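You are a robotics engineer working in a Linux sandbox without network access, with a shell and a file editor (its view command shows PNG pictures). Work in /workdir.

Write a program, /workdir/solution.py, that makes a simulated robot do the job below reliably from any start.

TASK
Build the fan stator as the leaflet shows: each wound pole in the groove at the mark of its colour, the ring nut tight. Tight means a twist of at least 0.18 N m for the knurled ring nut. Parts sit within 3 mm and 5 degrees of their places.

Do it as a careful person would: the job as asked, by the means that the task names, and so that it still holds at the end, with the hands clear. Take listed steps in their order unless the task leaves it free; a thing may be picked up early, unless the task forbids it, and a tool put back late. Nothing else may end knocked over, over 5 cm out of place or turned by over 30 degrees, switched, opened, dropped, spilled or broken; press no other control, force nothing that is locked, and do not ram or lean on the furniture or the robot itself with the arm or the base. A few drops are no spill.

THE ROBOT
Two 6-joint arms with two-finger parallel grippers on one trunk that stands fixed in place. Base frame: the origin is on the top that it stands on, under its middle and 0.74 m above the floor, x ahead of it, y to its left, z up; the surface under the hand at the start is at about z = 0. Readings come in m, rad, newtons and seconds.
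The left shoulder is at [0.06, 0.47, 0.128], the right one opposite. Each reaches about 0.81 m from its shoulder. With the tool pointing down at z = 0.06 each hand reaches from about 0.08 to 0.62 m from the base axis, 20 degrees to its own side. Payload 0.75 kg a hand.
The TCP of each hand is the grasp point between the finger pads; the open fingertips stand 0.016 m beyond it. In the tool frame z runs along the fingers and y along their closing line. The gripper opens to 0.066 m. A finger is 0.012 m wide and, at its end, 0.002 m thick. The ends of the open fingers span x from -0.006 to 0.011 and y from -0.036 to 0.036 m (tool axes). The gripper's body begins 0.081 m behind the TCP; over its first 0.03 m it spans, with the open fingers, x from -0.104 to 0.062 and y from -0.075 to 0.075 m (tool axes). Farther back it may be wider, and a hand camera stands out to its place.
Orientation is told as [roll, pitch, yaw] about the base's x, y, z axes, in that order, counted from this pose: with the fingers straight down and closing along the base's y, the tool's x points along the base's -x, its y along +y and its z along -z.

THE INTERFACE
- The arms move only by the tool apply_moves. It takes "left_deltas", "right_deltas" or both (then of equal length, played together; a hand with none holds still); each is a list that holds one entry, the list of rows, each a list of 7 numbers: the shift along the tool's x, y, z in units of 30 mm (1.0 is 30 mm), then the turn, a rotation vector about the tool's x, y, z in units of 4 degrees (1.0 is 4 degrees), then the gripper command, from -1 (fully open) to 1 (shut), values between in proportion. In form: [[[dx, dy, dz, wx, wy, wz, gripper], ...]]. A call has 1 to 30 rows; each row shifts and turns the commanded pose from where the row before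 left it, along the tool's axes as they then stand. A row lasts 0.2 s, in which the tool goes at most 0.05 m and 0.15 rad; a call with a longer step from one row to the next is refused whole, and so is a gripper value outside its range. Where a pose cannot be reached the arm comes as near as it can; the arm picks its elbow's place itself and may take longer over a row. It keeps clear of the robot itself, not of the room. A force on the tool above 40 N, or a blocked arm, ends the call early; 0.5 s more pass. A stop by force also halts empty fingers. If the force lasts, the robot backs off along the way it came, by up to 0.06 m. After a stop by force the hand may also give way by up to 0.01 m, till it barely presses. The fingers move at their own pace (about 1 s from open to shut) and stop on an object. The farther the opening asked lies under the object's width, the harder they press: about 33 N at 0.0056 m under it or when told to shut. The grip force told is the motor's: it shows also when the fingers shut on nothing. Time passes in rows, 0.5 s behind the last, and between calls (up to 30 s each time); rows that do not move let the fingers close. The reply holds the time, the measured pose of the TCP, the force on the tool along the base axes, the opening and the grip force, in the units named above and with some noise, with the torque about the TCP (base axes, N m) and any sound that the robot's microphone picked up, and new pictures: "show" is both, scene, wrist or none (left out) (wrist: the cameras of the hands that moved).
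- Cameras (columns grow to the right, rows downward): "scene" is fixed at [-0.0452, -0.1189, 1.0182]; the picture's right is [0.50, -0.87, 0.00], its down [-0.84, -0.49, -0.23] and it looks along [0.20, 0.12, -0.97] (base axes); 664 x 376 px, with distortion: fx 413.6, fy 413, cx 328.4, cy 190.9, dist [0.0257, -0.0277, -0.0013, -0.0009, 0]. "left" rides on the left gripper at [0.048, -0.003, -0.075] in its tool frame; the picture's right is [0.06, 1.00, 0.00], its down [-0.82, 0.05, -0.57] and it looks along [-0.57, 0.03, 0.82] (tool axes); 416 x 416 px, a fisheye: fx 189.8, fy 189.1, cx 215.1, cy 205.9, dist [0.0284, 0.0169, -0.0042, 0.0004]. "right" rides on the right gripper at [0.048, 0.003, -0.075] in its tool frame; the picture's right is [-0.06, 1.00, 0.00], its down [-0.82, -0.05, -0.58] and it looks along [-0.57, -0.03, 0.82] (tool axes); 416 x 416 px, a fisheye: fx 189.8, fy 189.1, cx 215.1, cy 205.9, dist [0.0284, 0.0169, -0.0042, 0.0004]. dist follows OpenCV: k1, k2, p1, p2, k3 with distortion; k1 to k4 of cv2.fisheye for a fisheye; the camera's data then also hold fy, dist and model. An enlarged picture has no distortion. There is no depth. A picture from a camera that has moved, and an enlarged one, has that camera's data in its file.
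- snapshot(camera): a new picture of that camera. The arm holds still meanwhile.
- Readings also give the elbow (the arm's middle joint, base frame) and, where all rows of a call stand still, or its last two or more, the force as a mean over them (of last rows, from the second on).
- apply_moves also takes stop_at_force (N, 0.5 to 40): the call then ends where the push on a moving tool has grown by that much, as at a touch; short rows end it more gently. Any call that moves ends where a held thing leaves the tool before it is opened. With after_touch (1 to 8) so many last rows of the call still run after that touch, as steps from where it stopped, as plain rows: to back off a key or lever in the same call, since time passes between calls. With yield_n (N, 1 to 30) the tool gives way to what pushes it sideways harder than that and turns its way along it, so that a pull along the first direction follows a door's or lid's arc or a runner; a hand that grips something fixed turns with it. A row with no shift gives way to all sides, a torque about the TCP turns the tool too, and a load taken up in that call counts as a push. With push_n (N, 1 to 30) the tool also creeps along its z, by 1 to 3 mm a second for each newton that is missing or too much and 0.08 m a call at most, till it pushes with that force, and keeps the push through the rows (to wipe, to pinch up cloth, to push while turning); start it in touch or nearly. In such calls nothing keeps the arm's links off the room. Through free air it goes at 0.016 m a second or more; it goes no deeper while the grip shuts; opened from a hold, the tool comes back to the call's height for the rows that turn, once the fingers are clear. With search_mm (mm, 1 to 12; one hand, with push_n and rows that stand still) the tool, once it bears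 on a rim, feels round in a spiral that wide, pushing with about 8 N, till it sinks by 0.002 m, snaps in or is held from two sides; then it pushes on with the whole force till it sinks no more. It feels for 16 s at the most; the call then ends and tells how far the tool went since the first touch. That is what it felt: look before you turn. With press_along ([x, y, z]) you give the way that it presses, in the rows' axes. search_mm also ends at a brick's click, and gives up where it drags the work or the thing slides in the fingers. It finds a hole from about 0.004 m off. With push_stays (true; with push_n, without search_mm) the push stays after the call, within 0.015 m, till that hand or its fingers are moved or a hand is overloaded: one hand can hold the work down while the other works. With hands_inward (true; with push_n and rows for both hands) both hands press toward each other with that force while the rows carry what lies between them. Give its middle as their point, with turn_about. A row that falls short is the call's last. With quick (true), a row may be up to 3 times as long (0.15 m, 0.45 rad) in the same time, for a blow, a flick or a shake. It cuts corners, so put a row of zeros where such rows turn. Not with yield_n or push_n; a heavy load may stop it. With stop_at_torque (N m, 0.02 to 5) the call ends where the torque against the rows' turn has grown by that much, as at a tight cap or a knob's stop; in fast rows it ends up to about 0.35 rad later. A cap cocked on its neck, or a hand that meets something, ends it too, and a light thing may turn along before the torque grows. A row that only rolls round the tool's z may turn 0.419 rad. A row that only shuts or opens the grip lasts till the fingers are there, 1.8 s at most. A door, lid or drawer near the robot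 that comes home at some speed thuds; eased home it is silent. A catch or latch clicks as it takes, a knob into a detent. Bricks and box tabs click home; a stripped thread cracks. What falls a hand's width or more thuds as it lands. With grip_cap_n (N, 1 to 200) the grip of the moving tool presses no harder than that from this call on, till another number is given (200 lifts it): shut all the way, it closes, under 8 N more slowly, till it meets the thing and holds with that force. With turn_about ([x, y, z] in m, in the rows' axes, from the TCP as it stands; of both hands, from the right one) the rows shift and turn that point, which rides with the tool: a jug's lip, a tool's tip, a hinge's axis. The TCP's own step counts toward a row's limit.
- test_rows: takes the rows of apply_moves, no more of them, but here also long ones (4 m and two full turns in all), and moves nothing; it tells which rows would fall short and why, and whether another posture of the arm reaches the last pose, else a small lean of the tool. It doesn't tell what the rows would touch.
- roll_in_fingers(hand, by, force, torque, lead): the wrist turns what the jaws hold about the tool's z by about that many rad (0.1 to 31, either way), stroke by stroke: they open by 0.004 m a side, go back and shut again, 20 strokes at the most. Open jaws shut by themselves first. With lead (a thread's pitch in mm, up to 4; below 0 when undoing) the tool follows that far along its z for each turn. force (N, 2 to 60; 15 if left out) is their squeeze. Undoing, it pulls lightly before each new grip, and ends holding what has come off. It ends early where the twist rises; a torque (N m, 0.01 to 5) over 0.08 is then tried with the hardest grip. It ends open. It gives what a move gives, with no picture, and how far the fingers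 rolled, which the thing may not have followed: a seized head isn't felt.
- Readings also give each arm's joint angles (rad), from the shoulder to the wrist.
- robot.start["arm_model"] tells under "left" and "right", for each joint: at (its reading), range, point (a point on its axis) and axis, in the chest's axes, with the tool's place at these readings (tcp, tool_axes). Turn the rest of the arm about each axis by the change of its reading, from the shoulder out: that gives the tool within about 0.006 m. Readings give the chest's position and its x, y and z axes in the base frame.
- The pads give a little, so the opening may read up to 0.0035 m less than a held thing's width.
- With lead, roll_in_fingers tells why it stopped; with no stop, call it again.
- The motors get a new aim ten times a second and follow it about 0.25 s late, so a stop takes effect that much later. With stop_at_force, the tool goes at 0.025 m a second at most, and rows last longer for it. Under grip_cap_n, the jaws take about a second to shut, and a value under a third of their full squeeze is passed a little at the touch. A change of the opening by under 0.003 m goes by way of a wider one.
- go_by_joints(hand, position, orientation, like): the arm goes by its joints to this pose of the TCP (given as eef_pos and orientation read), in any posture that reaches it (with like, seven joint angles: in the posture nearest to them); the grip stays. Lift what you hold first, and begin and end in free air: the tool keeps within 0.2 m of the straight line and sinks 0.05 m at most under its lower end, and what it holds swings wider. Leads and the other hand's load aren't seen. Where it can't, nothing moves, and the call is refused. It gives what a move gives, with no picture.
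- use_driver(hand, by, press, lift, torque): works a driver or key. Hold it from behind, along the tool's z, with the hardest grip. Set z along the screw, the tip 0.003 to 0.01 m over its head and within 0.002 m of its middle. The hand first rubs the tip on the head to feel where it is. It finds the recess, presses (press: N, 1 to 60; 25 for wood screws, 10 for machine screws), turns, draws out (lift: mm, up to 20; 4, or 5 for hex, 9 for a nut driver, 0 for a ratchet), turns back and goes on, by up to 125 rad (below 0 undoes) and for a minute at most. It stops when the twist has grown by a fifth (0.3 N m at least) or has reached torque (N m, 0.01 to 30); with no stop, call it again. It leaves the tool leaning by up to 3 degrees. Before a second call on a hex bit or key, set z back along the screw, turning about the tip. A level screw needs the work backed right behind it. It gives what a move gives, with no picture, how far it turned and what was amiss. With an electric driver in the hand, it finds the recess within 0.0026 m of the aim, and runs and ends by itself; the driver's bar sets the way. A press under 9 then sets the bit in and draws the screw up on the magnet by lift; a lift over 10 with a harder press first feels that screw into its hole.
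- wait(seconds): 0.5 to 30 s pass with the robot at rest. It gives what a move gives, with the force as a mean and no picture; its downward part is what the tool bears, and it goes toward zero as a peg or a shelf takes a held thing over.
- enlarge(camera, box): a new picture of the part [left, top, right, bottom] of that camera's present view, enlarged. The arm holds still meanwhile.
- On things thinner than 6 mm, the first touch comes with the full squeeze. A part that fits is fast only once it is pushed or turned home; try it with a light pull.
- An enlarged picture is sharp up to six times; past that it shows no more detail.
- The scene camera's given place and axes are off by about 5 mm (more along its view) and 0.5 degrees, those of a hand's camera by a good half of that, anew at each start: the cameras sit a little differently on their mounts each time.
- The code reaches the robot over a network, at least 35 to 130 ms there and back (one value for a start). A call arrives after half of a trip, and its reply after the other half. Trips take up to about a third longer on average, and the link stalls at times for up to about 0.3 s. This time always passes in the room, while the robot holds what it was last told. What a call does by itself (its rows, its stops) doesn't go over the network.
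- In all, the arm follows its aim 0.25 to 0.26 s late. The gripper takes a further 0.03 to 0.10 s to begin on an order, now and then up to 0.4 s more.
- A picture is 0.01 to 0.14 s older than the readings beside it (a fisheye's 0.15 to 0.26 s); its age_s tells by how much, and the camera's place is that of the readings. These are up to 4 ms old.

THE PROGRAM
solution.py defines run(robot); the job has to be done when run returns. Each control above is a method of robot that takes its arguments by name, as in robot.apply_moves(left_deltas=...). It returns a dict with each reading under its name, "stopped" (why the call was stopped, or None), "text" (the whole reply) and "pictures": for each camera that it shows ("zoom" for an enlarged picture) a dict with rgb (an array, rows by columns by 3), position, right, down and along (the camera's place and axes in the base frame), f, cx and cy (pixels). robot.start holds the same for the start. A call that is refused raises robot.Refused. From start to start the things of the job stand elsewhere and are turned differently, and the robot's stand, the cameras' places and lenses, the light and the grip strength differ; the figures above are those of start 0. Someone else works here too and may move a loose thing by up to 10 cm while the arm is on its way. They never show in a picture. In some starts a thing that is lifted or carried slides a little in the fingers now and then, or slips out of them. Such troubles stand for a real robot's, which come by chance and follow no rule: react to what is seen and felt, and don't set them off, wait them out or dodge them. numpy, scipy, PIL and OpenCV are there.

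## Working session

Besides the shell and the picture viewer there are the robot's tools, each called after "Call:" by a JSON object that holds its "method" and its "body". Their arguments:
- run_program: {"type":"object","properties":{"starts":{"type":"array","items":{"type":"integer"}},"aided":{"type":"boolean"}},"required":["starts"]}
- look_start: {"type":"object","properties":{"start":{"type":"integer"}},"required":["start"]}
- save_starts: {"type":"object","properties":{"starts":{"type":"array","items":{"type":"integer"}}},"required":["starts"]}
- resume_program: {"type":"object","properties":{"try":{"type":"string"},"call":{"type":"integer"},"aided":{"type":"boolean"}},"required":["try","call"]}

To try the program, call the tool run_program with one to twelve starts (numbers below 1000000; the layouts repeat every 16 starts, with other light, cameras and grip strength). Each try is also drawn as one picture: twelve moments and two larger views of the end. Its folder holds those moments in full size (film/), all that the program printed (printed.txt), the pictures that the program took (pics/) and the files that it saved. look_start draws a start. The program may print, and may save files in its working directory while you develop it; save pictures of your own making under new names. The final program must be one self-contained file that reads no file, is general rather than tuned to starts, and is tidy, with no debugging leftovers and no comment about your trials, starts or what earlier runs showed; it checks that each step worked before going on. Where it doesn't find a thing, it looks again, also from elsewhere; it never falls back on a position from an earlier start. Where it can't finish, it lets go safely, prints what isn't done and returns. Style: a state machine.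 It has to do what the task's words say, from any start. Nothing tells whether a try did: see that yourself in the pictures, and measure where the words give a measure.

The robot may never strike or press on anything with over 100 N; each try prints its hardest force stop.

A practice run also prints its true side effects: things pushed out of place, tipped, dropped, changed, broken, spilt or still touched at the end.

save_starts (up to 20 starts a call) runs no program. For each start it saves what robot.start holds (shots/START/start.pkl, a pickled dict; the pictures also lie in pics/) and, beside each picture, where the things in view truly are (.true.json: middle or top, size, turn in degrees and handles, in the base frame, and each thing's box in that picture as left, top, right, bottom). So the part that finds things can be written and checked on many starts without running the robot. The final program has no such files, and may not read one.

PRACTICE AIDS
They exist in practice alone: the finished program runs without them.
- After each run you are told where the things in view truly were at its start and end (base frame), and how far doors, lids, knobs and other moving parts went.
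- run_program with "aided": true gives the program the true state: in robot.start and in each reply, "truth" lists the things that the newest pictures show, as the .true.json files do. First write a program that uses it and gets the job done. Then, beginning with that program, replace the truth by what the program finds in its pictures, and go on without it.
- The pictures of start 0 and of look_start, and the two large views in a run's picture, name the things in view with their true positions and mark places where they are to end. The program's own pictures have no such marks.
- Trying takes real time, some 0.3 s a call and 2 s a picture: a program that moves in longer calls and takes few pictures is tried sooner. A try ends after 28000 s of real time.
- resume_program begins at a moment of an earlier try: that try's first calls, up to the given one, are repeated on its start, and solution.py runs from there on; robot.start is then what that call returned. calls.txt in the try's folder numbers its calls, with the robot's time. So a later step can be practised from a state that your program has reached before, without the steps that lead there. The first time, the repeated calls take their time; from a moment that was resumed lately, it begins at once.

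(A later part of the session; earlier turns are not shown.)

```bash
cd /workdir
sed -n 1,200p src/d_finders.py | sed -n '95,176p'; ls runs/037_start29/ck* runs/037_start30/ck* | tail -22 | tr '\n' ' '; grep -n "PLAN\|PRINT" runs/037_start30/log.txt | cut -c1-120 | tail -14
```

```text
def find_round(view, shape, point, known=None, screens=()):
    """The pose in the base frame, and its score, of the ring or the nut near the point; a level one is preferred."""
    to_camera = inverse(view.frame)
    scale = view.focus[0] / apply(to_camera, point)[2] * MM
    fit = rough = Fit(view, shape, screens=screens)
    leans = [(0, 1), (27, 6), (85, 8)]
    if shape is RING:
        rough, leans = Fit(view.merged(2.6 * scale), MERGED_RING, screens=screens), leans + [(155, 6), (180, 1)]
        body, coloured = BLACK, np.maximum(view.share(BLACK, 0.05), view.share(COPPER) * 0.5)
    else:
        body, coloured = BRASS, cv2.dilate(view.share(BRASS) * np.float32(norm(view.chroma) < 0.21), np.ones((3, 3)))

    def rated(guess):
        level = abs(guess[2, 2]) > np.cos(3 * DEG)
        slack = (0.01, 0.01 if level else 0.3)
        frame = rough.slide(rough.slide(to_camera @ guess, 16 * MM), 3 * MM)
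        frame = rough.refine(frame, np.maximum(np.array([0.15, 0.11, 0.07]) * shape.radius / MM * scale, 1.5), slack)
        frame = fit.refine(frame, np.maximum(np.array([1.2, 0.9, 0.7, 0.5, 0.4]) * scale, 1.5), slack)
        match = np.clip(2 * fit.cover(frame, body, coloured) - 0.4, 0, 1)
        return match * fit.evidence * (1.2 if level else 1), match * fit.quality, view.frame @ frame

    found = [rated(pose(turn(heading(2 * np.pi * k / count) * lean * DEG), point) @ shift(-shape.centre))
             for lean, count in leans for k in range(count)] + ([] if known is None else [rated(known)])
    best = max(found, key=lambda entry: entry[0])[2]
    face, axis = apply(best, 2 * shape.centre), best[:3, 2]
    sight = unit(face - view.frame[:3, 3])
    for normal in (Z * np.sign(axis[2]), 2 * (axis @ sight) * sight - axis):
        found.append(rated(pose(swing(axis, normal) @ best[:3, :3], face) @ shift(-2 * shape.centre)))
    _, score, frame = max(found, key=lambda entry: entry[0])
    if shape is NUT and frame[:3, 2] @ (Z if known is None else known[:3, 2] + 0.3 * Z) < 0:
        frame = frame @ turned_over(NUT)
    return frame, score


MARK_PLACES = np.array([heading(PITCH * k) * MARK_RADIUS + Z * DISC_TOP for k in range(GROOVES)])


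def blobs(mask, least):
    _, _, stats, middles = cv2.connectedComponentsWithStats(mask.astype(np.uint8))
    return middles[1:][stats[1:, cv2.CC_STAT_AREA] >= least]


def guess_hub(view, before, filled):
    """The rough pose at which the hub's ring of colours shows best: marks, and terminals at the filled grooves."""
    cell = 2 * MM
    grid = raster(300, cell) + before[:3, 3] * (1, 1, 0)
    places = [turn(Z * PITCH * k) @ TERMINAL + DISC_TOP * Z if k in filled else MARK_PLACES[k] for k in range(GROOVES)]
    shares, spots = [view.share(colour) for colour in MARKS], []
    for k, place in enumerate(places):
        points = grid + place * Z
        pixels = view.project(points)
        visible = view.inside(pixels) & (apply(inverse(view.frame), points)[..., 2] > 0)
        share = sample(shares[k % 3], pixels) * np.float32(visible)
        spots.append(cv2.blur(share, (5, 5)) + cv2.blur(cv2.dilate(share, np.ones((3, 3))), (3, 3)) - 2 * cv2.blur(share, (17, 17)))
    found = []
    for yaw in np.arange(0, 360, 3) * DEG:
        steps = np.round(places @ turn(Z * yaw).T / cell).astype(int)
        score = sum(np.roll(spot, (-y, -x), (0, 1)) for spot, (x, y, _) in zip(spots, steps))
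        found.append((score.max() + 0.3 * heading(yaw) @ before[:3, 0], yaw, *grid.reshape(-1, 3)[score.argmax(), :2]))
    _, yaw, x, y = max(found)
    return pose(turn(Z * yaw), (x, y, 0))


def hub_by_marks(view, frame):
    """The hub's pose in the camera's frame, from a rough one and its coloured marks; None if too few show."""
    expected = view.pixels(apply(frame, MARK_PLACES))
    scale = view.focus[0] / frame[2, 3] * MM
    spots = [np.vstack([blobs(view.share(colour) > 0.5, 25 * scale ** 2), [(1e4, 1e4)]]) for colour in MARKS]
    best, matches = 0, []
    for move in (spot - expected[k] for k in range(GROOVES) for spot in spots[k % 3][:-1]):
        gaps = [norm(spots[k % 3] - expected[k] - move) / scale for k in range(GROOVES)]
        score = sum(max(0, 11 - gap.min()) for gap in gaps)
        if score > best and norm(move) < 60 * scale:
            best, matches = score, [(k, spots[k % 3][gap.argmin()]) for k, gap in enumerate(gaps) if gap.min() < 11]
    if len(matches) < 5:
        return None
    numbers, pixels = map(np.array, zip(*matches))

    def misses(step):
        return np.r_[(view.pixels(apply(nudged(frame, step), MARK_PLACES[numbers])) - pixels).ravel(), step * np.repeat([30, 8], 3)]

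    return nudged(frame, least_squares(misses, np.zeros(6), loss="soft_l1", x_scale=0.01).x)
runs/037_start29/ck0156.pkl runs/037_start29/ck0170.pkl runs/037_start29/ck0193.pkl runs/037_start29/ck0218.pkl runs/037_start29/ck0250.pkl runs/037_start29/ck0273.pkl runs/037_start29/ck0302.pkl runs/037_start29/ck0323.pkl runs/037_start29/ck0354.pkl runs/037_start29/ck0380.pkl runs/037_start29/ck0384.pkl runs/037_start29/ck0411.pkl runs/037_start30/ck0048.pkl runs/037_start30/ck0083.pkl runs/037_start30/ck0115.pkl runs/037_start30/ck0122.pkl runs/037_start30/ck0127.pkl runs/037_start30/ck0150.pkl runs/037_start30/ck0184.pkl runs/037_start30/ck0217.pkl runs/037_start30/ck0238.pkl runs/037_start30/ck0269.pkl 256:[269 t368]   PLAN None cpu 0.1
258:[269 t368]   PLAN None cpu 0.1
259:[269 t368]   PLAN None cpu 0.1
260:[269 t368]   PLAN None cpu 0.1
261:[269 t368]   PLAN None cpu 0.1
263:[269 t368]   PLAN None cpu 0.1
264:[269 t368]   PLAN None cpu 0.1
265:[269 t368]   PLAN None cpu 0.1
266:[269 t368]   PLAN None cpu 0.1
268:[269 t368]   PLAN None cpu 0.1
269:[269 t368]   PLAN None cpu 0.1
270:[269 t368]   PLAN None cpu 0.1
271:[269 t368]   PLAN None cpu 0.1
273:[270 t373] PRINT Not done, because a yellow pole could not be brought to the hub. Still to fit: yellow pole, blue po
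```

```bash
cd /workdir; ls; wc -l src/*; ls runs | tail -20
```

```text
dev
keep
pics
runs
shots
solution.py
src
start0
    86 src/a_geometry.py
   187 src/b_shapes.py
   236 src/c_camera.py
   176 src/d_finders.py
   263 src/e_arm.py
    32 src/f_calibration.py
   232 src/g_bench.py
   245 src/h_lookout.py
   253 src/i_planner.py
   607 src/m_job.py
  2317 total
037_start20
037_start21
037_start22
037_start25
037_start29
037_start30
038_start20
039_start20
040_start19
040_start20
040_start21
040_start22
040_start32
040_start33
041_start21
042_start33
043_start34
043_start39
043_start40
043_start41
```

```bash
cd /workdir; cat src/a_geometry.py src/b_shapes.py src/e_arm.py
```

```text
import collections
import contextlib
import functools
import itertools

import cv2
import numpy as np
from scipy.optimize import least_squares
from scipy.spatial import ConvexHull
from scipy.spatial.transform import Rotation

MM = 0.001
DEG = np.pi / 180
X, Y, Z = np.eye(3)
TOOL_DOWN = np.diag([-1.0, 1.0, -1.0])


# ---------------------------------------------------------------- poses

def turn(vector):
    return cv2.Rodrigues(np.asarray(vector, float))[0]


def turn_vector(matrix):
    return Rotation.from_matrix(matrix).as_rotvec()


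def pose(rotation=np.eye(3), position=(0, 0, 0)):
    out = np.eye(4)
    out[:3, :3], out[:3, 3] = rotation, position
    return out


def shift(vector):
    return pose(position=vector)


def inverse(frame):
    return pose(frame[:3, :3].T, -frame[:3, :3].T @ frame[:3, 3])


def apply(frame, points):
    return np.asarray(points) @ frame[:3, :3].T + frame[:3, 3]


def nudged(frame, step, pivot=(0, 0, 0)):
    """The frame shifted by step[:3] and turned by step[3:] about its own point pivot."""
    rotation = turn(step[3:]) @ frame[:3, :3]
    return pose(rotation, apply(frame, pivot) + step[:3] - rotation @ pivot)


def difference(goal, frame, pivot=(0, 0, 0)):
    """The step for which nudged(frame, step, pivot) is the goal."""
    return np.r_[apply(goal, pivot) - apply(frame, pivot), turn_vector(goal[:3, :3] @ frame[:3, :3].T)]


def norm(vectors):
    return np.linalg.norm(vectors, axis=-1)


def unit(vectors):
    return vectors / np.maximum(norm(vectors), 1e-12)[..., None]


def heading(angle):
    return np.array([np.cos(angle), np.sin(angle), 0.0])


def wrapped(angle):
    return (angle + np.pi) % (2 * np.pi) - np.pi


def swing(start, end):
    """The smallest rotation that takes one direction to another."""
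    axis = np.cross(start, end)
    return turn(unit(axis) * np.arctan2(norm(axis), start @ end))


def raster(count, cell):
    """A square of points round the origin, in the plane of x and y."""
    steps = (np.arange(count) - (count - 1) / 2) * cell
    return np.stack(np.meshgrid(steps, steps, [0.0]), -1)[:, :, 0]


def tool_down(yaw, position):
    return pose(turn(Z * yaw) @ TOOL_DOWN, position)
# ---------------------------------------------------------------- shapes of the parts

NOTHING, STEEL, PLASTIC, COPPER, CREAM, RED, YELLOW, BLUE, BLACK, BRASS, TRACK, TIN = range(12)


class Shape:
    """A union of convex solids, each given by its corners in mm and its material."""

    def __init__(self, solids, spacing=0.8):
        planes, owners, edges = [], [], []
        for index, (corners, _) in enumerate(solids):
            hull = ConvexHull(np.asarray(corners, float))
            faces = np.unique(hull.equations.round(5), axis=0)
            planes.append(faces)
            owners += [index] * len(faces)
            for i, j in ((i, j) for i, near in enumerate(hull.neighbors) for j in near if i < j):
                first, second = hull.equations[[i, j], :3]
                if first @ second < 0.99999:
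                    a, b = hull.points[np.intersect1d(hull.simplices[i], hull.simplices[j])]
                    count = max(1, round(norm(b - a) / spacing))
                    edges += [np.r_[(a + (b - a) * (k + 0.5) / count) * MM, unit(b - a), first, second, index]
                              for k in range(count)]
        planes, edges = np.vstack(planes), np.array(edges)
        self.normals, self.offsets = planes[:, :3].astype(np.float32), planes[:, 3] * MM
        self.first_plane = np.searchsorted(owners, np.arange(len(solids)))
        self.materials = np.array([material for _, material in solids])
        self.solids = [np.asarray(corners, float) * MM for corners, _ in solids]
        self.corners = np.vstack(self.solids)
        self.centre = (self.corners.min(0) + self.corners.max(0)) / 2
        self.radius = norm(self.corners - self.centre).max()
        self.points, self.tangents, self.left, self.right = np.split(edges[:, :12], 4, axis=1)
        self.owners = edges[:, 12].astype(int)

    def cast(self, eye, directions):
        """Distance to the first solid along each ray from the eye, and that solid's number or -1."""
        slope = self.normals @ directions.T.astype(np.float32)
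        slope[slope == 0] = 1e-9
        reach = -(self.normals @ eye + self.offsets).astype(np.float32)[:, None] / slope
        entries, exits = np.where(slope < 0, reach, 0), np.where(slope > 0, reach, 9)
        distance, solid = np.full(len(directions), 9.0), np.full(len(directions), -1)
        for index, (a, b) in enumerate(zip(self.first_plane, np.r_[self.first_plane[1:], len(slope)])):
            entry = entries[a:b].max(0)
            hit = (entry < exits[a:b].min(0)) & (entry < distance)
            distance[hit], solid[hit] = entry[hit], index
        return distance, solid

    def gap(self, points):
        """How far points lie outside the shape at least; below zero inside it."""
        gaps = norm(points - self.centre) - self.radius
        near = gaps < 45 * MM
        if near.any():
            heights = points[near].astype(np.float32) @ self.normals.T + self.offsets.astype(np.float32)
            gaps[near] = np.maximum.reduceat(heights, self.first_plane, axis=1).min(1)
        return gaps

    def material_of(self, solid):
        return np.where(solid < 0, NOTHING, self.materials[solid])

    def outline(self, eye, wanted):
        """Edge points seen from the eye: place, direction across, foreshortening, material behind and ahead."""
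        sight = unit(self.points - eye)
        front_left, front_right = (sight * self.left).sum(1) < 0, (sight * self.right).sum(1) < 0
        sharp = (self.left * self.right).sum(1) < 0.75
        across = np.cross(sight, self.tangents)
        chosen = wanted & ((front_left ^ front_right) | (front_left & front_right & sharp)) & (norm(across) > 0.2)
        points, across, lengths, owners = self.points[chosen], unit(across[chosen]), norm(across[chosen]), self.owners[chosen]
        depth = norm(points - eye)
        (d0, s0), (d1, s1) = (self.cast(eye, unit(points + side * across - eye)) for side in (-0.15 * MM, 0.15 * MM))
        m0, m1 = self.material_of(s0), self.material_of(s1)
        seen = (np.minimum(d0, d1) > depth - 1.2 * MM) & ((s0 == owners) | (s1 == owners))
        crease = ((m0 == STEEL) | (m0 == BRASS)) & ((s0 == s1) | (np.abs(d0 - d1) > 3 * MM))
        keep = seen & ((m0 != m1) | crease)
        return points[keep], across[keep], lengths[keep], m0[keep], m1[keep]


def prism(polygon, bottom, top):
    return np.array([(x, y, z) for z in (bottom, top) for x, y in polygon], float)


def mirrored(half):
    return list(half) + [(x, -y) for x, y in half]


def circle(radius, count=32):
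    return [radius * heading(2 * np.pi * k / count)[:2] for k in range(count)]


def block(near, far, half_width, bottom, top, bevel=0.0):
    corners = prism(mirrored([(near, half_width), (far, half_width)]), bottom, top)
    inward = np.sign(corners.mean(0) - corners) * bevel
    return np.vstack([corners + inward * (1 - axis) for axis in (X, Y, Z)]) if bevel else corners


def winding(x, half_width, bottom, top, radius):
    arc = [(radius * np.cos(a), radius * np.sin(a)) for a in np.linspace(0, np.pi / 2, 4)]
    return [(x, side * (half_width - radius + dy), z)
            for dy, dz in arc for side in (1, -1) for z in (top - radius + dz, bottom + radius - dz)]


# The hub's frame stands on the bench under the shaft; its x points at a red mark.
GROOVES = 9
PITCH = 2 * np.pi / GROOVES
MARKS = (RED, YELLOW, BLUE)
PLATE_TOP, DISC_TOP, HUB_TOP, SHAFT_TOP = 12 * MM, 18 * MM, 43 * MM, 68 * MM
MARK_RADIUS = 64.25 * MM


def hub_solids():
    corner = np.tan(PITCH / 2)
    flank = np.array([(20.15, 4.97, 0), (26.0, 3.11, 0), (26.0, 26.0 * corner, 0)])
    tooth = np.vstack([flank, flank[:2] * (1, -1, 1) @ turn(Z * PITCH).T])[:, :2]
    turns = [turn(Z * PITCH * k).T for k in range(GROOVES)]
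    core = [(np.array([20.15, 20.15 * corner, 0]) @ t)[:2] for t in turns]
    return ([(prism(circle(69.05, 48), 12, 18), CREAM), (prism(core, 18, 43), STEEL),
             (np.vstack([prism(circle(5.95, 16), 43, 67), prism(circle(5.03, 16), 43, 68)]), STEEL)]
            + [(prism(tooth, 18, 43) @ t, STEEL) for t in turns]
            + [(block(59.7, 68.8, 7, 17.9, 18.1) @ t, MARKS[k % 3]) for k, t in enumerate(turns)])


# A pole's frame is that of the hub turned to its groove and raised to the disc: x runs from dovetail to shoe.
def pole_solids():
    return [(prism(mirrored([(20.5, 4.5), (26.6, 2.5)]), 4.85, 24.9), STEEL),
            (block(26.6, 29.15, 5, 4.85, 24.9), STEEL),
            (block(29.15, 31.55, 8.9, 0, 29.7, 0.5), PLASTIC),
            (winding(31.55, 8, 2, 28, 2.5) + winding(52.2, 12.4, 2, 28, 2.5), COPPER),
            (block(52.2, 54.45, 13.9, 0, 29.7, 0.5), PLASTIC),
            (block(40.7, 54.3, 5.9, 28, 45, 0.7), PLASTIC),
            (prism(mirrored([(54.45, 17), (56.2, 17), (58.0, 9), (58.7, 2)]), 4.85, 24.9), STEEL),
            *((prism(circle(1.35, 14), 44, 45.5) + (47.4, y, 0), TIN) for y in (-3, 3))]


DOVETAIL, TERMINAL = np.array([(23, 0, 5), (47.4, 0, 45)]) * MM


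# The frames of ring and nut lie in the middle of their lower faces.
def ring_solids(*radii):
    bands = zip(radii, itertools.cycle([TRACK, BLACK]))
    return [(prism(circle(27), 0, 10), BLACK)] + [(prism(circle(radius), 5, 10.01 + 0.01 * layer), material)
                                                  for layer, (radius, material) in enumerate(bands)]


def nut_solids(*section):
    return [([radius * heading((k + side) * 18 * DEG) + z * Z for radius, z in section for side in (0, 1)], BRASS)
            for k in range(20)]


@functools.lru_cache(64)
def fingers(opening, spacing=1e4, whole=False):
    """The shape of both fingers, or only of their tapering ends, in a frame between their tips."""
    end = [(-5.1, 0, 0), (5.1, 0.3, 0), (-5.1, 1.5, 0), (5.1, 1.5, 0), (-20.7, 4.5, -46), (20.7, 4.5, -46),
           (-16.1, 15.4, -46), (16.1, 15.4, -46)]
    root = [(x, y, -up) for up, half, outer in ((46, 22, 20), (64, 31, 22), (97, 23, 23))
            for x in (-half, half) for y in (4, outer)]
    return Shape([((np.array(corners) + Y * opening / 2 / MM) * (1, side, 1), BLACK)
                  for corners in [end, root][:1 + whole] for side in (1, -1)], spacing)


@functools.lru_cache(4)
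def assembly(filled):
    """The hub with plain shapes of the poles in these grooves."""
    solids = hub_solids()
    for k in filled:
        pole = [(block(29.15, 31.55, 8.9, 0, 29.7), MARKS[k % 3]), (block(52.2, 54.45, 13.9, 0, 29.7), MARKS[k % 3]),
                (block(40.8, 54.2, 5.8, 28, 44.8), MARKS[k % 3])] + pole_solids()[:2] + pole_solids()[3:7:3]
        solids += [((np.array(corners) + Z * DISC_TOP / MM) @ turn(Z * PITCH * k).T, material) for corners, material in pole]
    return Shape(solids, 2.0 if filled else 1.5)


def turned_over(shape):
    """The motion that takes a round part onto itself with its faces swapped."""
    return pose(turn(X * np.pi), 2 * shape.centre)


def slab(near, far, half_width, bottom, top):
    return Shape([(block(near, far, half_width, bottom, top), NOTHING)], 1e4)


HUB, POLE = assembly(()), Shape(pole_solids(), 0.7)
BOBBIN = Shape([(np.vstack([block(29.15, 31.55, 8.9, 0, 29.7), block(52.2, 54.45, 13.9, 0, 29.7)]), NOTHING)], 1e4)
HUB_CORE = Shape([(prism(circle(26.3, 18), 18, 42.5), STEEL), (prism(circle(5.9, 12), 42, 68), STEEL)], 1e4)
RING, MERGED_RING = Shape(ring_solids(25.2, 23.0, 21.7, 19.5, 18.2, 16.0), 4.0), Shape(ring_solids(25.2, 16.0), 4.0)
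NUT = Shape(nut_solids((6.2, 1), (7.1, 0), (13.55, 0), (13.55, 13), (7.1, 13), (6.2, 12)), 2.0)
NUT_FACE = Shape(nut_solids((7.1, 12.95), (13.5, 12.95), (13.5, 13), (7.1, 13)), 2.0)
# A part goes by its telling colour.
SHAPES = {RED: POLE, YELLOW: POLE, BLUE: POLE, COPPER: RING, BRASS: NUT}
NAMES = {RED: "red pole", YELLOW: "yellow pole", BLUE: "blue pole", COPPER: "connection ring", BRASS: "ring nut"}
LEAFLET_STEPS = [RED] * 3 + [YELLOW] * 3 + [BLUE] * 3 + [COPPER, BRASS]
# ---------------------------------------------------------------- one arm: geometry, motion and camera

UPPER_ARM, FOREARM, HAND = np.array([0.0595, 0.0, 0.3]), 0.3, 0.1997
JOINTS = [0, 1, 3, 4, 5, 6]
WIDEST, FINGERTIPS = 66 * MM, np.array([3.3, 0, 16.3]) * MM
DRAW_BACK, HOVER, LIFT = 25 * MM, 40 * MM, 60 * MM
# By how many rad weight (for each metre of reach) and friction keep each joint off its command.
SAG, FRICTION = np.array([0, 0.042, 0.022, 0, 0, 0]), np.array([0.003, 0.016, 0.009, 0.003, 0.005, 0.003])


class Halted(Exception):
    """An arm could not go where it was sent."""


def spin(axis, angles):
    cross = np.cross(np.eye(3), axis)
    angles = np.asarray(angles)[..., None, None]
    return np.eye(3) + np.sin(angles) * cross + (1 - np.cos(angles)) * (cross @ cross)


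class Arm(Eye):
    """Joint angles here are the readings plus measured offsets; the tool's frame lies between the fingertips."""

    def __init__(self, robot, side):
        super().__init__(robot, side)
        model = robot.start["arm_model"][side]
        self.outward = 1 if side == "left" else -1
        self.shoulder = np.add(model["point"][1], robot.start["chest position"])
        self.signs = np.where([1, 0, 0, 1, 0, 1], -self.outward, 1.0)
        self.limits = np.array(model["range"])[JOINTS].T + [[0.12], [-0.12]]
        self.limits[0, [2, 4]] = 0.45, 0.2
        self.offsets, self.bias, self.tips = np.zeros(6), np.zeros(6), FINGERTIPS
        self.opening_asked, self.load = WIDEST, None
        self.read(robot.start)
        self.command = self.reading.copy()
        self.mount = self.mount_given = inverse(self.tcp(self.joints)) @ self.place

    def links(self, joints):
        """Axes of upper arm and forearm, and the TCP's frame, for one or many postures."""
        q = np.moveaxis(np.asarray(joints) * self.signs, -1, 0)
        upper = spin(Z, q[0]) @ spin(Y, q[1])
        fore = upper @ spin(Y, q[2])
        tcp = np.zeros(q.shape[1:] + (4, 4))
        tcp[..., :3, :3], tcp[..., 3, 3] = fore @ spin(Z, q[3]) @ spin(Y, q[4]) @ spin(Z, q[5]), 1
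        tcp[..., :3, 3] = self.shoulder + upper @ UPPER_ARM + fore[..., 2] * FOREARM + tcp[..., :3, 2] * HAND
        return upper, fore, tcp

    def tcp(self, joints):
        return self.links(joints)[2]

    def forward(self, joints):
        return self.tcp(joints) @ shift(self.tips)

    def solve_tcp(self, tcp):
        """Joint angles, elbow up, for one or many frames of the TCP; not a number where out of reach."""
        x, y, z = np.moveaxis(tcp[..., :3, 3] - tcp[..., :3, 2] * HAND - self.shoulder, -1, 0)
        length, crook = norm(UPPER_ARM), np.arctan2(UPPER_ARM[0], UPPER_ARM[2])
        cosine = (x * x + y * y + z * z - length ** 2 - FOREARM ** 2) / (2 * length * FOREARM)
        bend = np.arccos(np.where(np.abs(cosine) < 1, cosine, np.nan))
        waist = np.arctan2(y, x)
        lean = np.arctan2(np.hypot(x, y), z) - np.arctan2(FOREARM * np.sin(bend), length + FOREARM * np.cos(bend))
        wrist = spin(Y, -lean - bend) @ spin(Z, -waist) @ tcp[..., :3, :3]
        return self.signs * np.stack([waist, lean - crook, bend + crook, np.arctan2(wrist[..., 1, 2], wrist[..., 0, 2]),
                                      np.arccos(np.clip(wrist[..., 2, 2], -1, 1)),
                                      np.arctan2(wrist[..., 2, 1], -wrist[..., 2, 0])], -1)

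    def solve(self, tool):
        return self.solve_tcp(tool @ shift(-self.tips))

    def allows(self, joints, spare=0.0):
        return ((joints > self.limits[0] + spare) & (joints < self.limits[1] - spare)).all(-1)

    def stages(self, tool):
        """The tool's frames at a grasp, drawn back from it, hovering over it, and with the part lifted.

        Near the arm's foot the raised tool leans, so that the wrist moves out and the elbow doesn't swing back.
        """
        back = tool @ shift(-DRAW_BACK * Z)
        frames = np.stack([tool, back, shift(HOVER * Z) @ back, shift(LIFT * Z) @ tool], -3)
        wrist = (tool[..., :3, 3] - (HAND + self.tips[2]) * tool[..., :3, 2] - self.shoulder) * (1, 1, 0)
        lean = np.cross(Z, unit(wrist)) * np.clip((0.26 - norm(wrist)) / HAND, 0, 0.4)[..., None]
        leaning = Rotation.from_rotvec(lean).as_matrix() if lean.size else np.eye(3)
        frames[..., 2:, :3, :3] = (leaning @ tool[..., :3, :3])[..., None, :, :]
        return frames

    @property
    def joints(self):
        return self.reading + self.offsets

    @property
    def tool(self):
        return self.forward(self.joints)

    @property
    def rolled(self):
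        return self.joints[5] * self.signs[5]

    @property
    def camera(self):
        return self.tcp(self.joints) @ self.mount

    def screens(self):
        return [(fingers(self.opening + 0.5 * MM, whole=True), inverse(self.camera) @ self.tool)]

    def read(self, reply):
        side = self.name
        rotation = Rotation.from_euler("xyz", reply[side + "_orientation"]).as_matrix() @ TOOL_DOWN
        told = np.array(reply[side + "_joint angles"])[JOINTS]
        finer = wrapped(self.solve_tcp(pose(rotation, reply[side + "_eef_pos"])) - told)
        self.reading = told + finer if np.abs(finer).max() < 0.02 else told
        self.opening, self.torque = reply[side + "_opening"], np.array(reply[side + "_wrist_torque"])
        if self.load:
            self.load.frame = self.tool @ self.load.hold

    def play(self, rows, **options):
        """Plays rows of six numbers; returns why the arm stopped early, or None."""
        grip = np.clip(1 - 2 * self.opening_asked / WIDEST, -1, 1)
        rows = np.c_[rows, np.full(len(rows), grip)].round(9).tolist()
        reply = self.robot.apply_moves(**{self.name + "_deltas": [rows]}, **options)
        self.read(reply)
        return reply["stopped"] or ("out of reach" if "out of reach" in reply["text"] else None)

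    def send(self, commands):
        """Goes through commanded joint angles, with rows put in wherever a step is longer than a row may be."""
        ends = np.vstack([self.command, commands])
        frames = self.tcp(ends)
        steps = np.array([difference(b, a) for a, b in zip(frames, frames[1:])])
        counts = np.maximum(norm(steps[:, :3]) / 0.046, norm(steps[:, 3:]) / 0.14).astype(int) + 1
        ends = np.vstack([ends[:1]] + [np.linspace(a, b, n + 1)[1:] for a, b, n in zip(ends, ends[1:], counts)])
        frames = self.tcp(ends)
        steps = [inverse(a) @ b for a, b in zip(frames, frames[1:])]
        rows = [np.r_[s[:3, 3] / 0.03, turn_vector(s[:3, :3]) / (4 * DEG)] for s in steps]
        for first in range(0, len(rows), 30):
            stopped = self.play(rows[first:first + 30])
            self.command = ends[1:][first:first + 30][-1]
            if stopped or np.abs(self.reading - self.command).max() > 0.15:
                self.synchronise()
                raise Halted(stopped or "the arm fell short")

    def synchronise(self):
        """Stays in place and makes the commanded pose known exactly."""
        self.command = self.reading - self.lag(self.joints, 0)
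        tcp = self.tcp(self.command)
        with contextlib.suppress(self.robot.Refused):
            self.read(self.robot.go_by_joints(
                hand=self.name, position=tcp[:3, 3].tolist(), like=np.insert(self.command, 2, 0).tolist(),
                orientation=Rotation.from_matrix(tcp[:3, :3] @ TOOL_DOWN).as_euler("xyz").tolist()))

    def timed(self, path, stride):
        """Rows along a path of postures, at most stride (m) each, that start and end gently."""
        fine = np.vstack([np.linspace(a, b, 12, endpoint=False) for a, b in zip(path, path[1:])] + [path[-1]])
        frames = self.tcp(fine)
        turns = np.arccos(np.clip((np.einsum("nij,nij->n", frames[1:, :3, :3], frames[:-1, :3, :3]) - 1) / 2, -1, 1))
        cost = np.max([norm(np.diff(frames[:, :3, 3], axis=0)) / stride, turns / min(0.135, 5 * stride),
                       np.abs(np.diff(fine, axis=0)).max(1) / 0.16], axis=0)
        done = np.r_[0, np.cumsum(cost + 1e-9)]
        count = int(done[-1]) + 2
        speeds = np.minimum(np.minimum(np.arange(count), np.arange(count)[::-1]) + 0.5, 1)
        marks = np.cumsum(speeds) / speeds.sum() * done[-1]
        return np.stack([np.interp(marks, done, column) for column in fine.T], -1)

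    def lag(self, joints, directions):
        """By how much weight and friction leave each joint off its command after a move in these directions."""
        reach = norm((self.tcp(joints)[:3, 3] - self.shoulder)[:2])
        return SAG * (reach + 0.05) - FRICTION * directions + self.bias

    def follow(self, path, stride=0.045, free=True):
        """Goes through the postures with commands that lead each joint by its friction; learns in free air."""
        wanted = self.timed(np.vstack([self.joints, path]), stride)
        lag, anchor, directions = self.reading - self.command, self.joints, np.zeros(6)
        commands = []
        for joints in wanted:
            moving = np.abs(joints - anchor) > 0.002
            directions = np.where(moving, np.sign(joints - anchor), directions)
            anchor = np.where(moving, joints, anchor)
            commands.append(joints - self.offsets - np.where(directions, self.lag(joints, directions), lag))
        self.send(commands + commands[-1:] * (2 if stride > 0.02 else 1))
        if free:
            self.bias += np.where(directions, 0.3 * np.clip(self.joints - wanted[-1], -0.01, 0.01), 0)

    def glide(self, goal, stride=0.012, free=True):
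        """Takes the tool along the straight line to a frame."""
        start = self.tool
        step = difference(goal, start)
        shares = np.linspace(0, 1, int(norm(step[:3]) / 0.01 + norm(step[3:]) / 0.1) + 2)[1:]
        path = self.solve(np.array([nudged(start, step * share) for share in shares]))
        if not self.allows(path, -0.1).all():
            raise Halted("out of reach")
        self.follow(path, stride, free)

    def land(self, goal, tolerance=1.5 * MM):
        """Comes to a nearby frame with a small run-up of every joint, so that friction acts alike each time."""
        joints, directions = self.solve(goal), np.array([1, 1, -1, 1, 1, 1])
        if not self.allows(joints, -0.1):
            raise Halted("out of reach")
        for _ in range(3):
            if norm(self.tool[:3, 3] - goal[:3, 3]) < tolerance and np.abs(self.joints - joints).max() < 0.03:
                return
            final = joints - self.offsets - self.lag(joints, directions)
            self.send([final - directions * (2 * FRICTION + 0.01) * share for share in (1, 1, 0.6, 0.35, 0.2, 0.1, 0.05, 0)])
            self.bias += 0.7 * np.clip(self.joints - joints, -0.015, 0.015)

    def close_in(self, goal):
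        """Comes to a frame close to things, and puts right what friction has left over."""
        for tolerance in (0.8 * MM, 1.6 * MM, 2.5 * MM):
            if norm(self.tool[:3, 3] - goal[:3, 3]) > tolerance:
                self.glide(goal, 0.005, free=False)

    def rise_to(self, height):
        """Raises the tool straight up, if it is lower, and leans it where the arm's reach ends."""
        start, toward = self.tool, np.cross(Z, unit((self.shoulder - self.tool[:3, 3]) * (1, 1, 0)))
        if height > start[2, 3]:
            goals = [nudged(start, np.r_[0, 0, height - start[2, 3], toward * lean * DEG]) for lean in (0, 10, -10, 20, -20, 30)]
            self.glide(next((goal for goal in goals if self.allows(self.solve(goal), -0.1)), start), 0.007, free=False)

    def grip(self, opening, **options):
        self.opening_asked = opening
        self.play([np.zeros(6)], **options)

    def take(self, part, hold):
        self.load, part.hold, part.seat = part, hold, None

    def let_go(self, opening):
        if self.load:
            self.load.hold = self.load = None
        if self.opening_asked != opening:
            self.grip(opening)

    def press(self, force, rows=6, **options):
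        """Pushes straight down with this force."""
        self.play([np.zeros(6)] * rows, push_n=force, press_along=(-self.tool[2, :3]).tolist(), **options)
        self.synchronise()

    def roll(self, angle, stride, rest=0, **options):
        """Turns the last joint alone, clockwise as seen from behind; returns why it stopped early, or None."""
        count = int(abs(angle) / stride) + 1
        for first in range(0, count, 30 - rest):
            rows = min(30 - rest, count - first)
            stopped = self.play([np.r_[np.zeros(5), angle / count / (4 * DEG)]] * rows + [np.zeros(6)] * rest, **options)
            self.command = self.command + np.r_[np.zeros(5), angle * rows / count * self.signs[5]]
            if stopped or "push_n" in options:
                self.synchronise()
            if stopped:
                return stopped
        return None

    def sightlines(self, point, distance, leans):
        """Tool frames all round, leaning by these degrees about x and y, from which the camera looks at the point."""
        sight = self.mount[:3, :3] @ (0, -np.sin(15 * DEG), np.cos(15 * DEG))
        focus = shift(self.tips - self.mount[:3, 3] - distance * sight)
        return np.array([tool_down(yaw * DEG, point) @ pose(turn(np.r_[lean, 0] * DEG)) @ focus
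                         for yaw in range(0, 360, 20) for lean in leans])

    def find_fingertips(self):
        """Measures where the open fingertips are; returns whether they showed clearly."""
        view = self.close_up(self.tool[:3, 3], 45 * MM)
        fit = Fit(view, fingers(self.opening, 0.5))
        frame = fit.refine(fit.slide(inverse(self.camera) @ self.tool, 6 * MM), (12, 8, 6, 4, 3, 2), (0.01, 0.003))
        tips = (self.mount @ frame)[:3, 3]
        if fit.quality < 0.4 or norm(tips - self.tips) > 10 * MM:
            return False
        self.tips = tips
        return True
```

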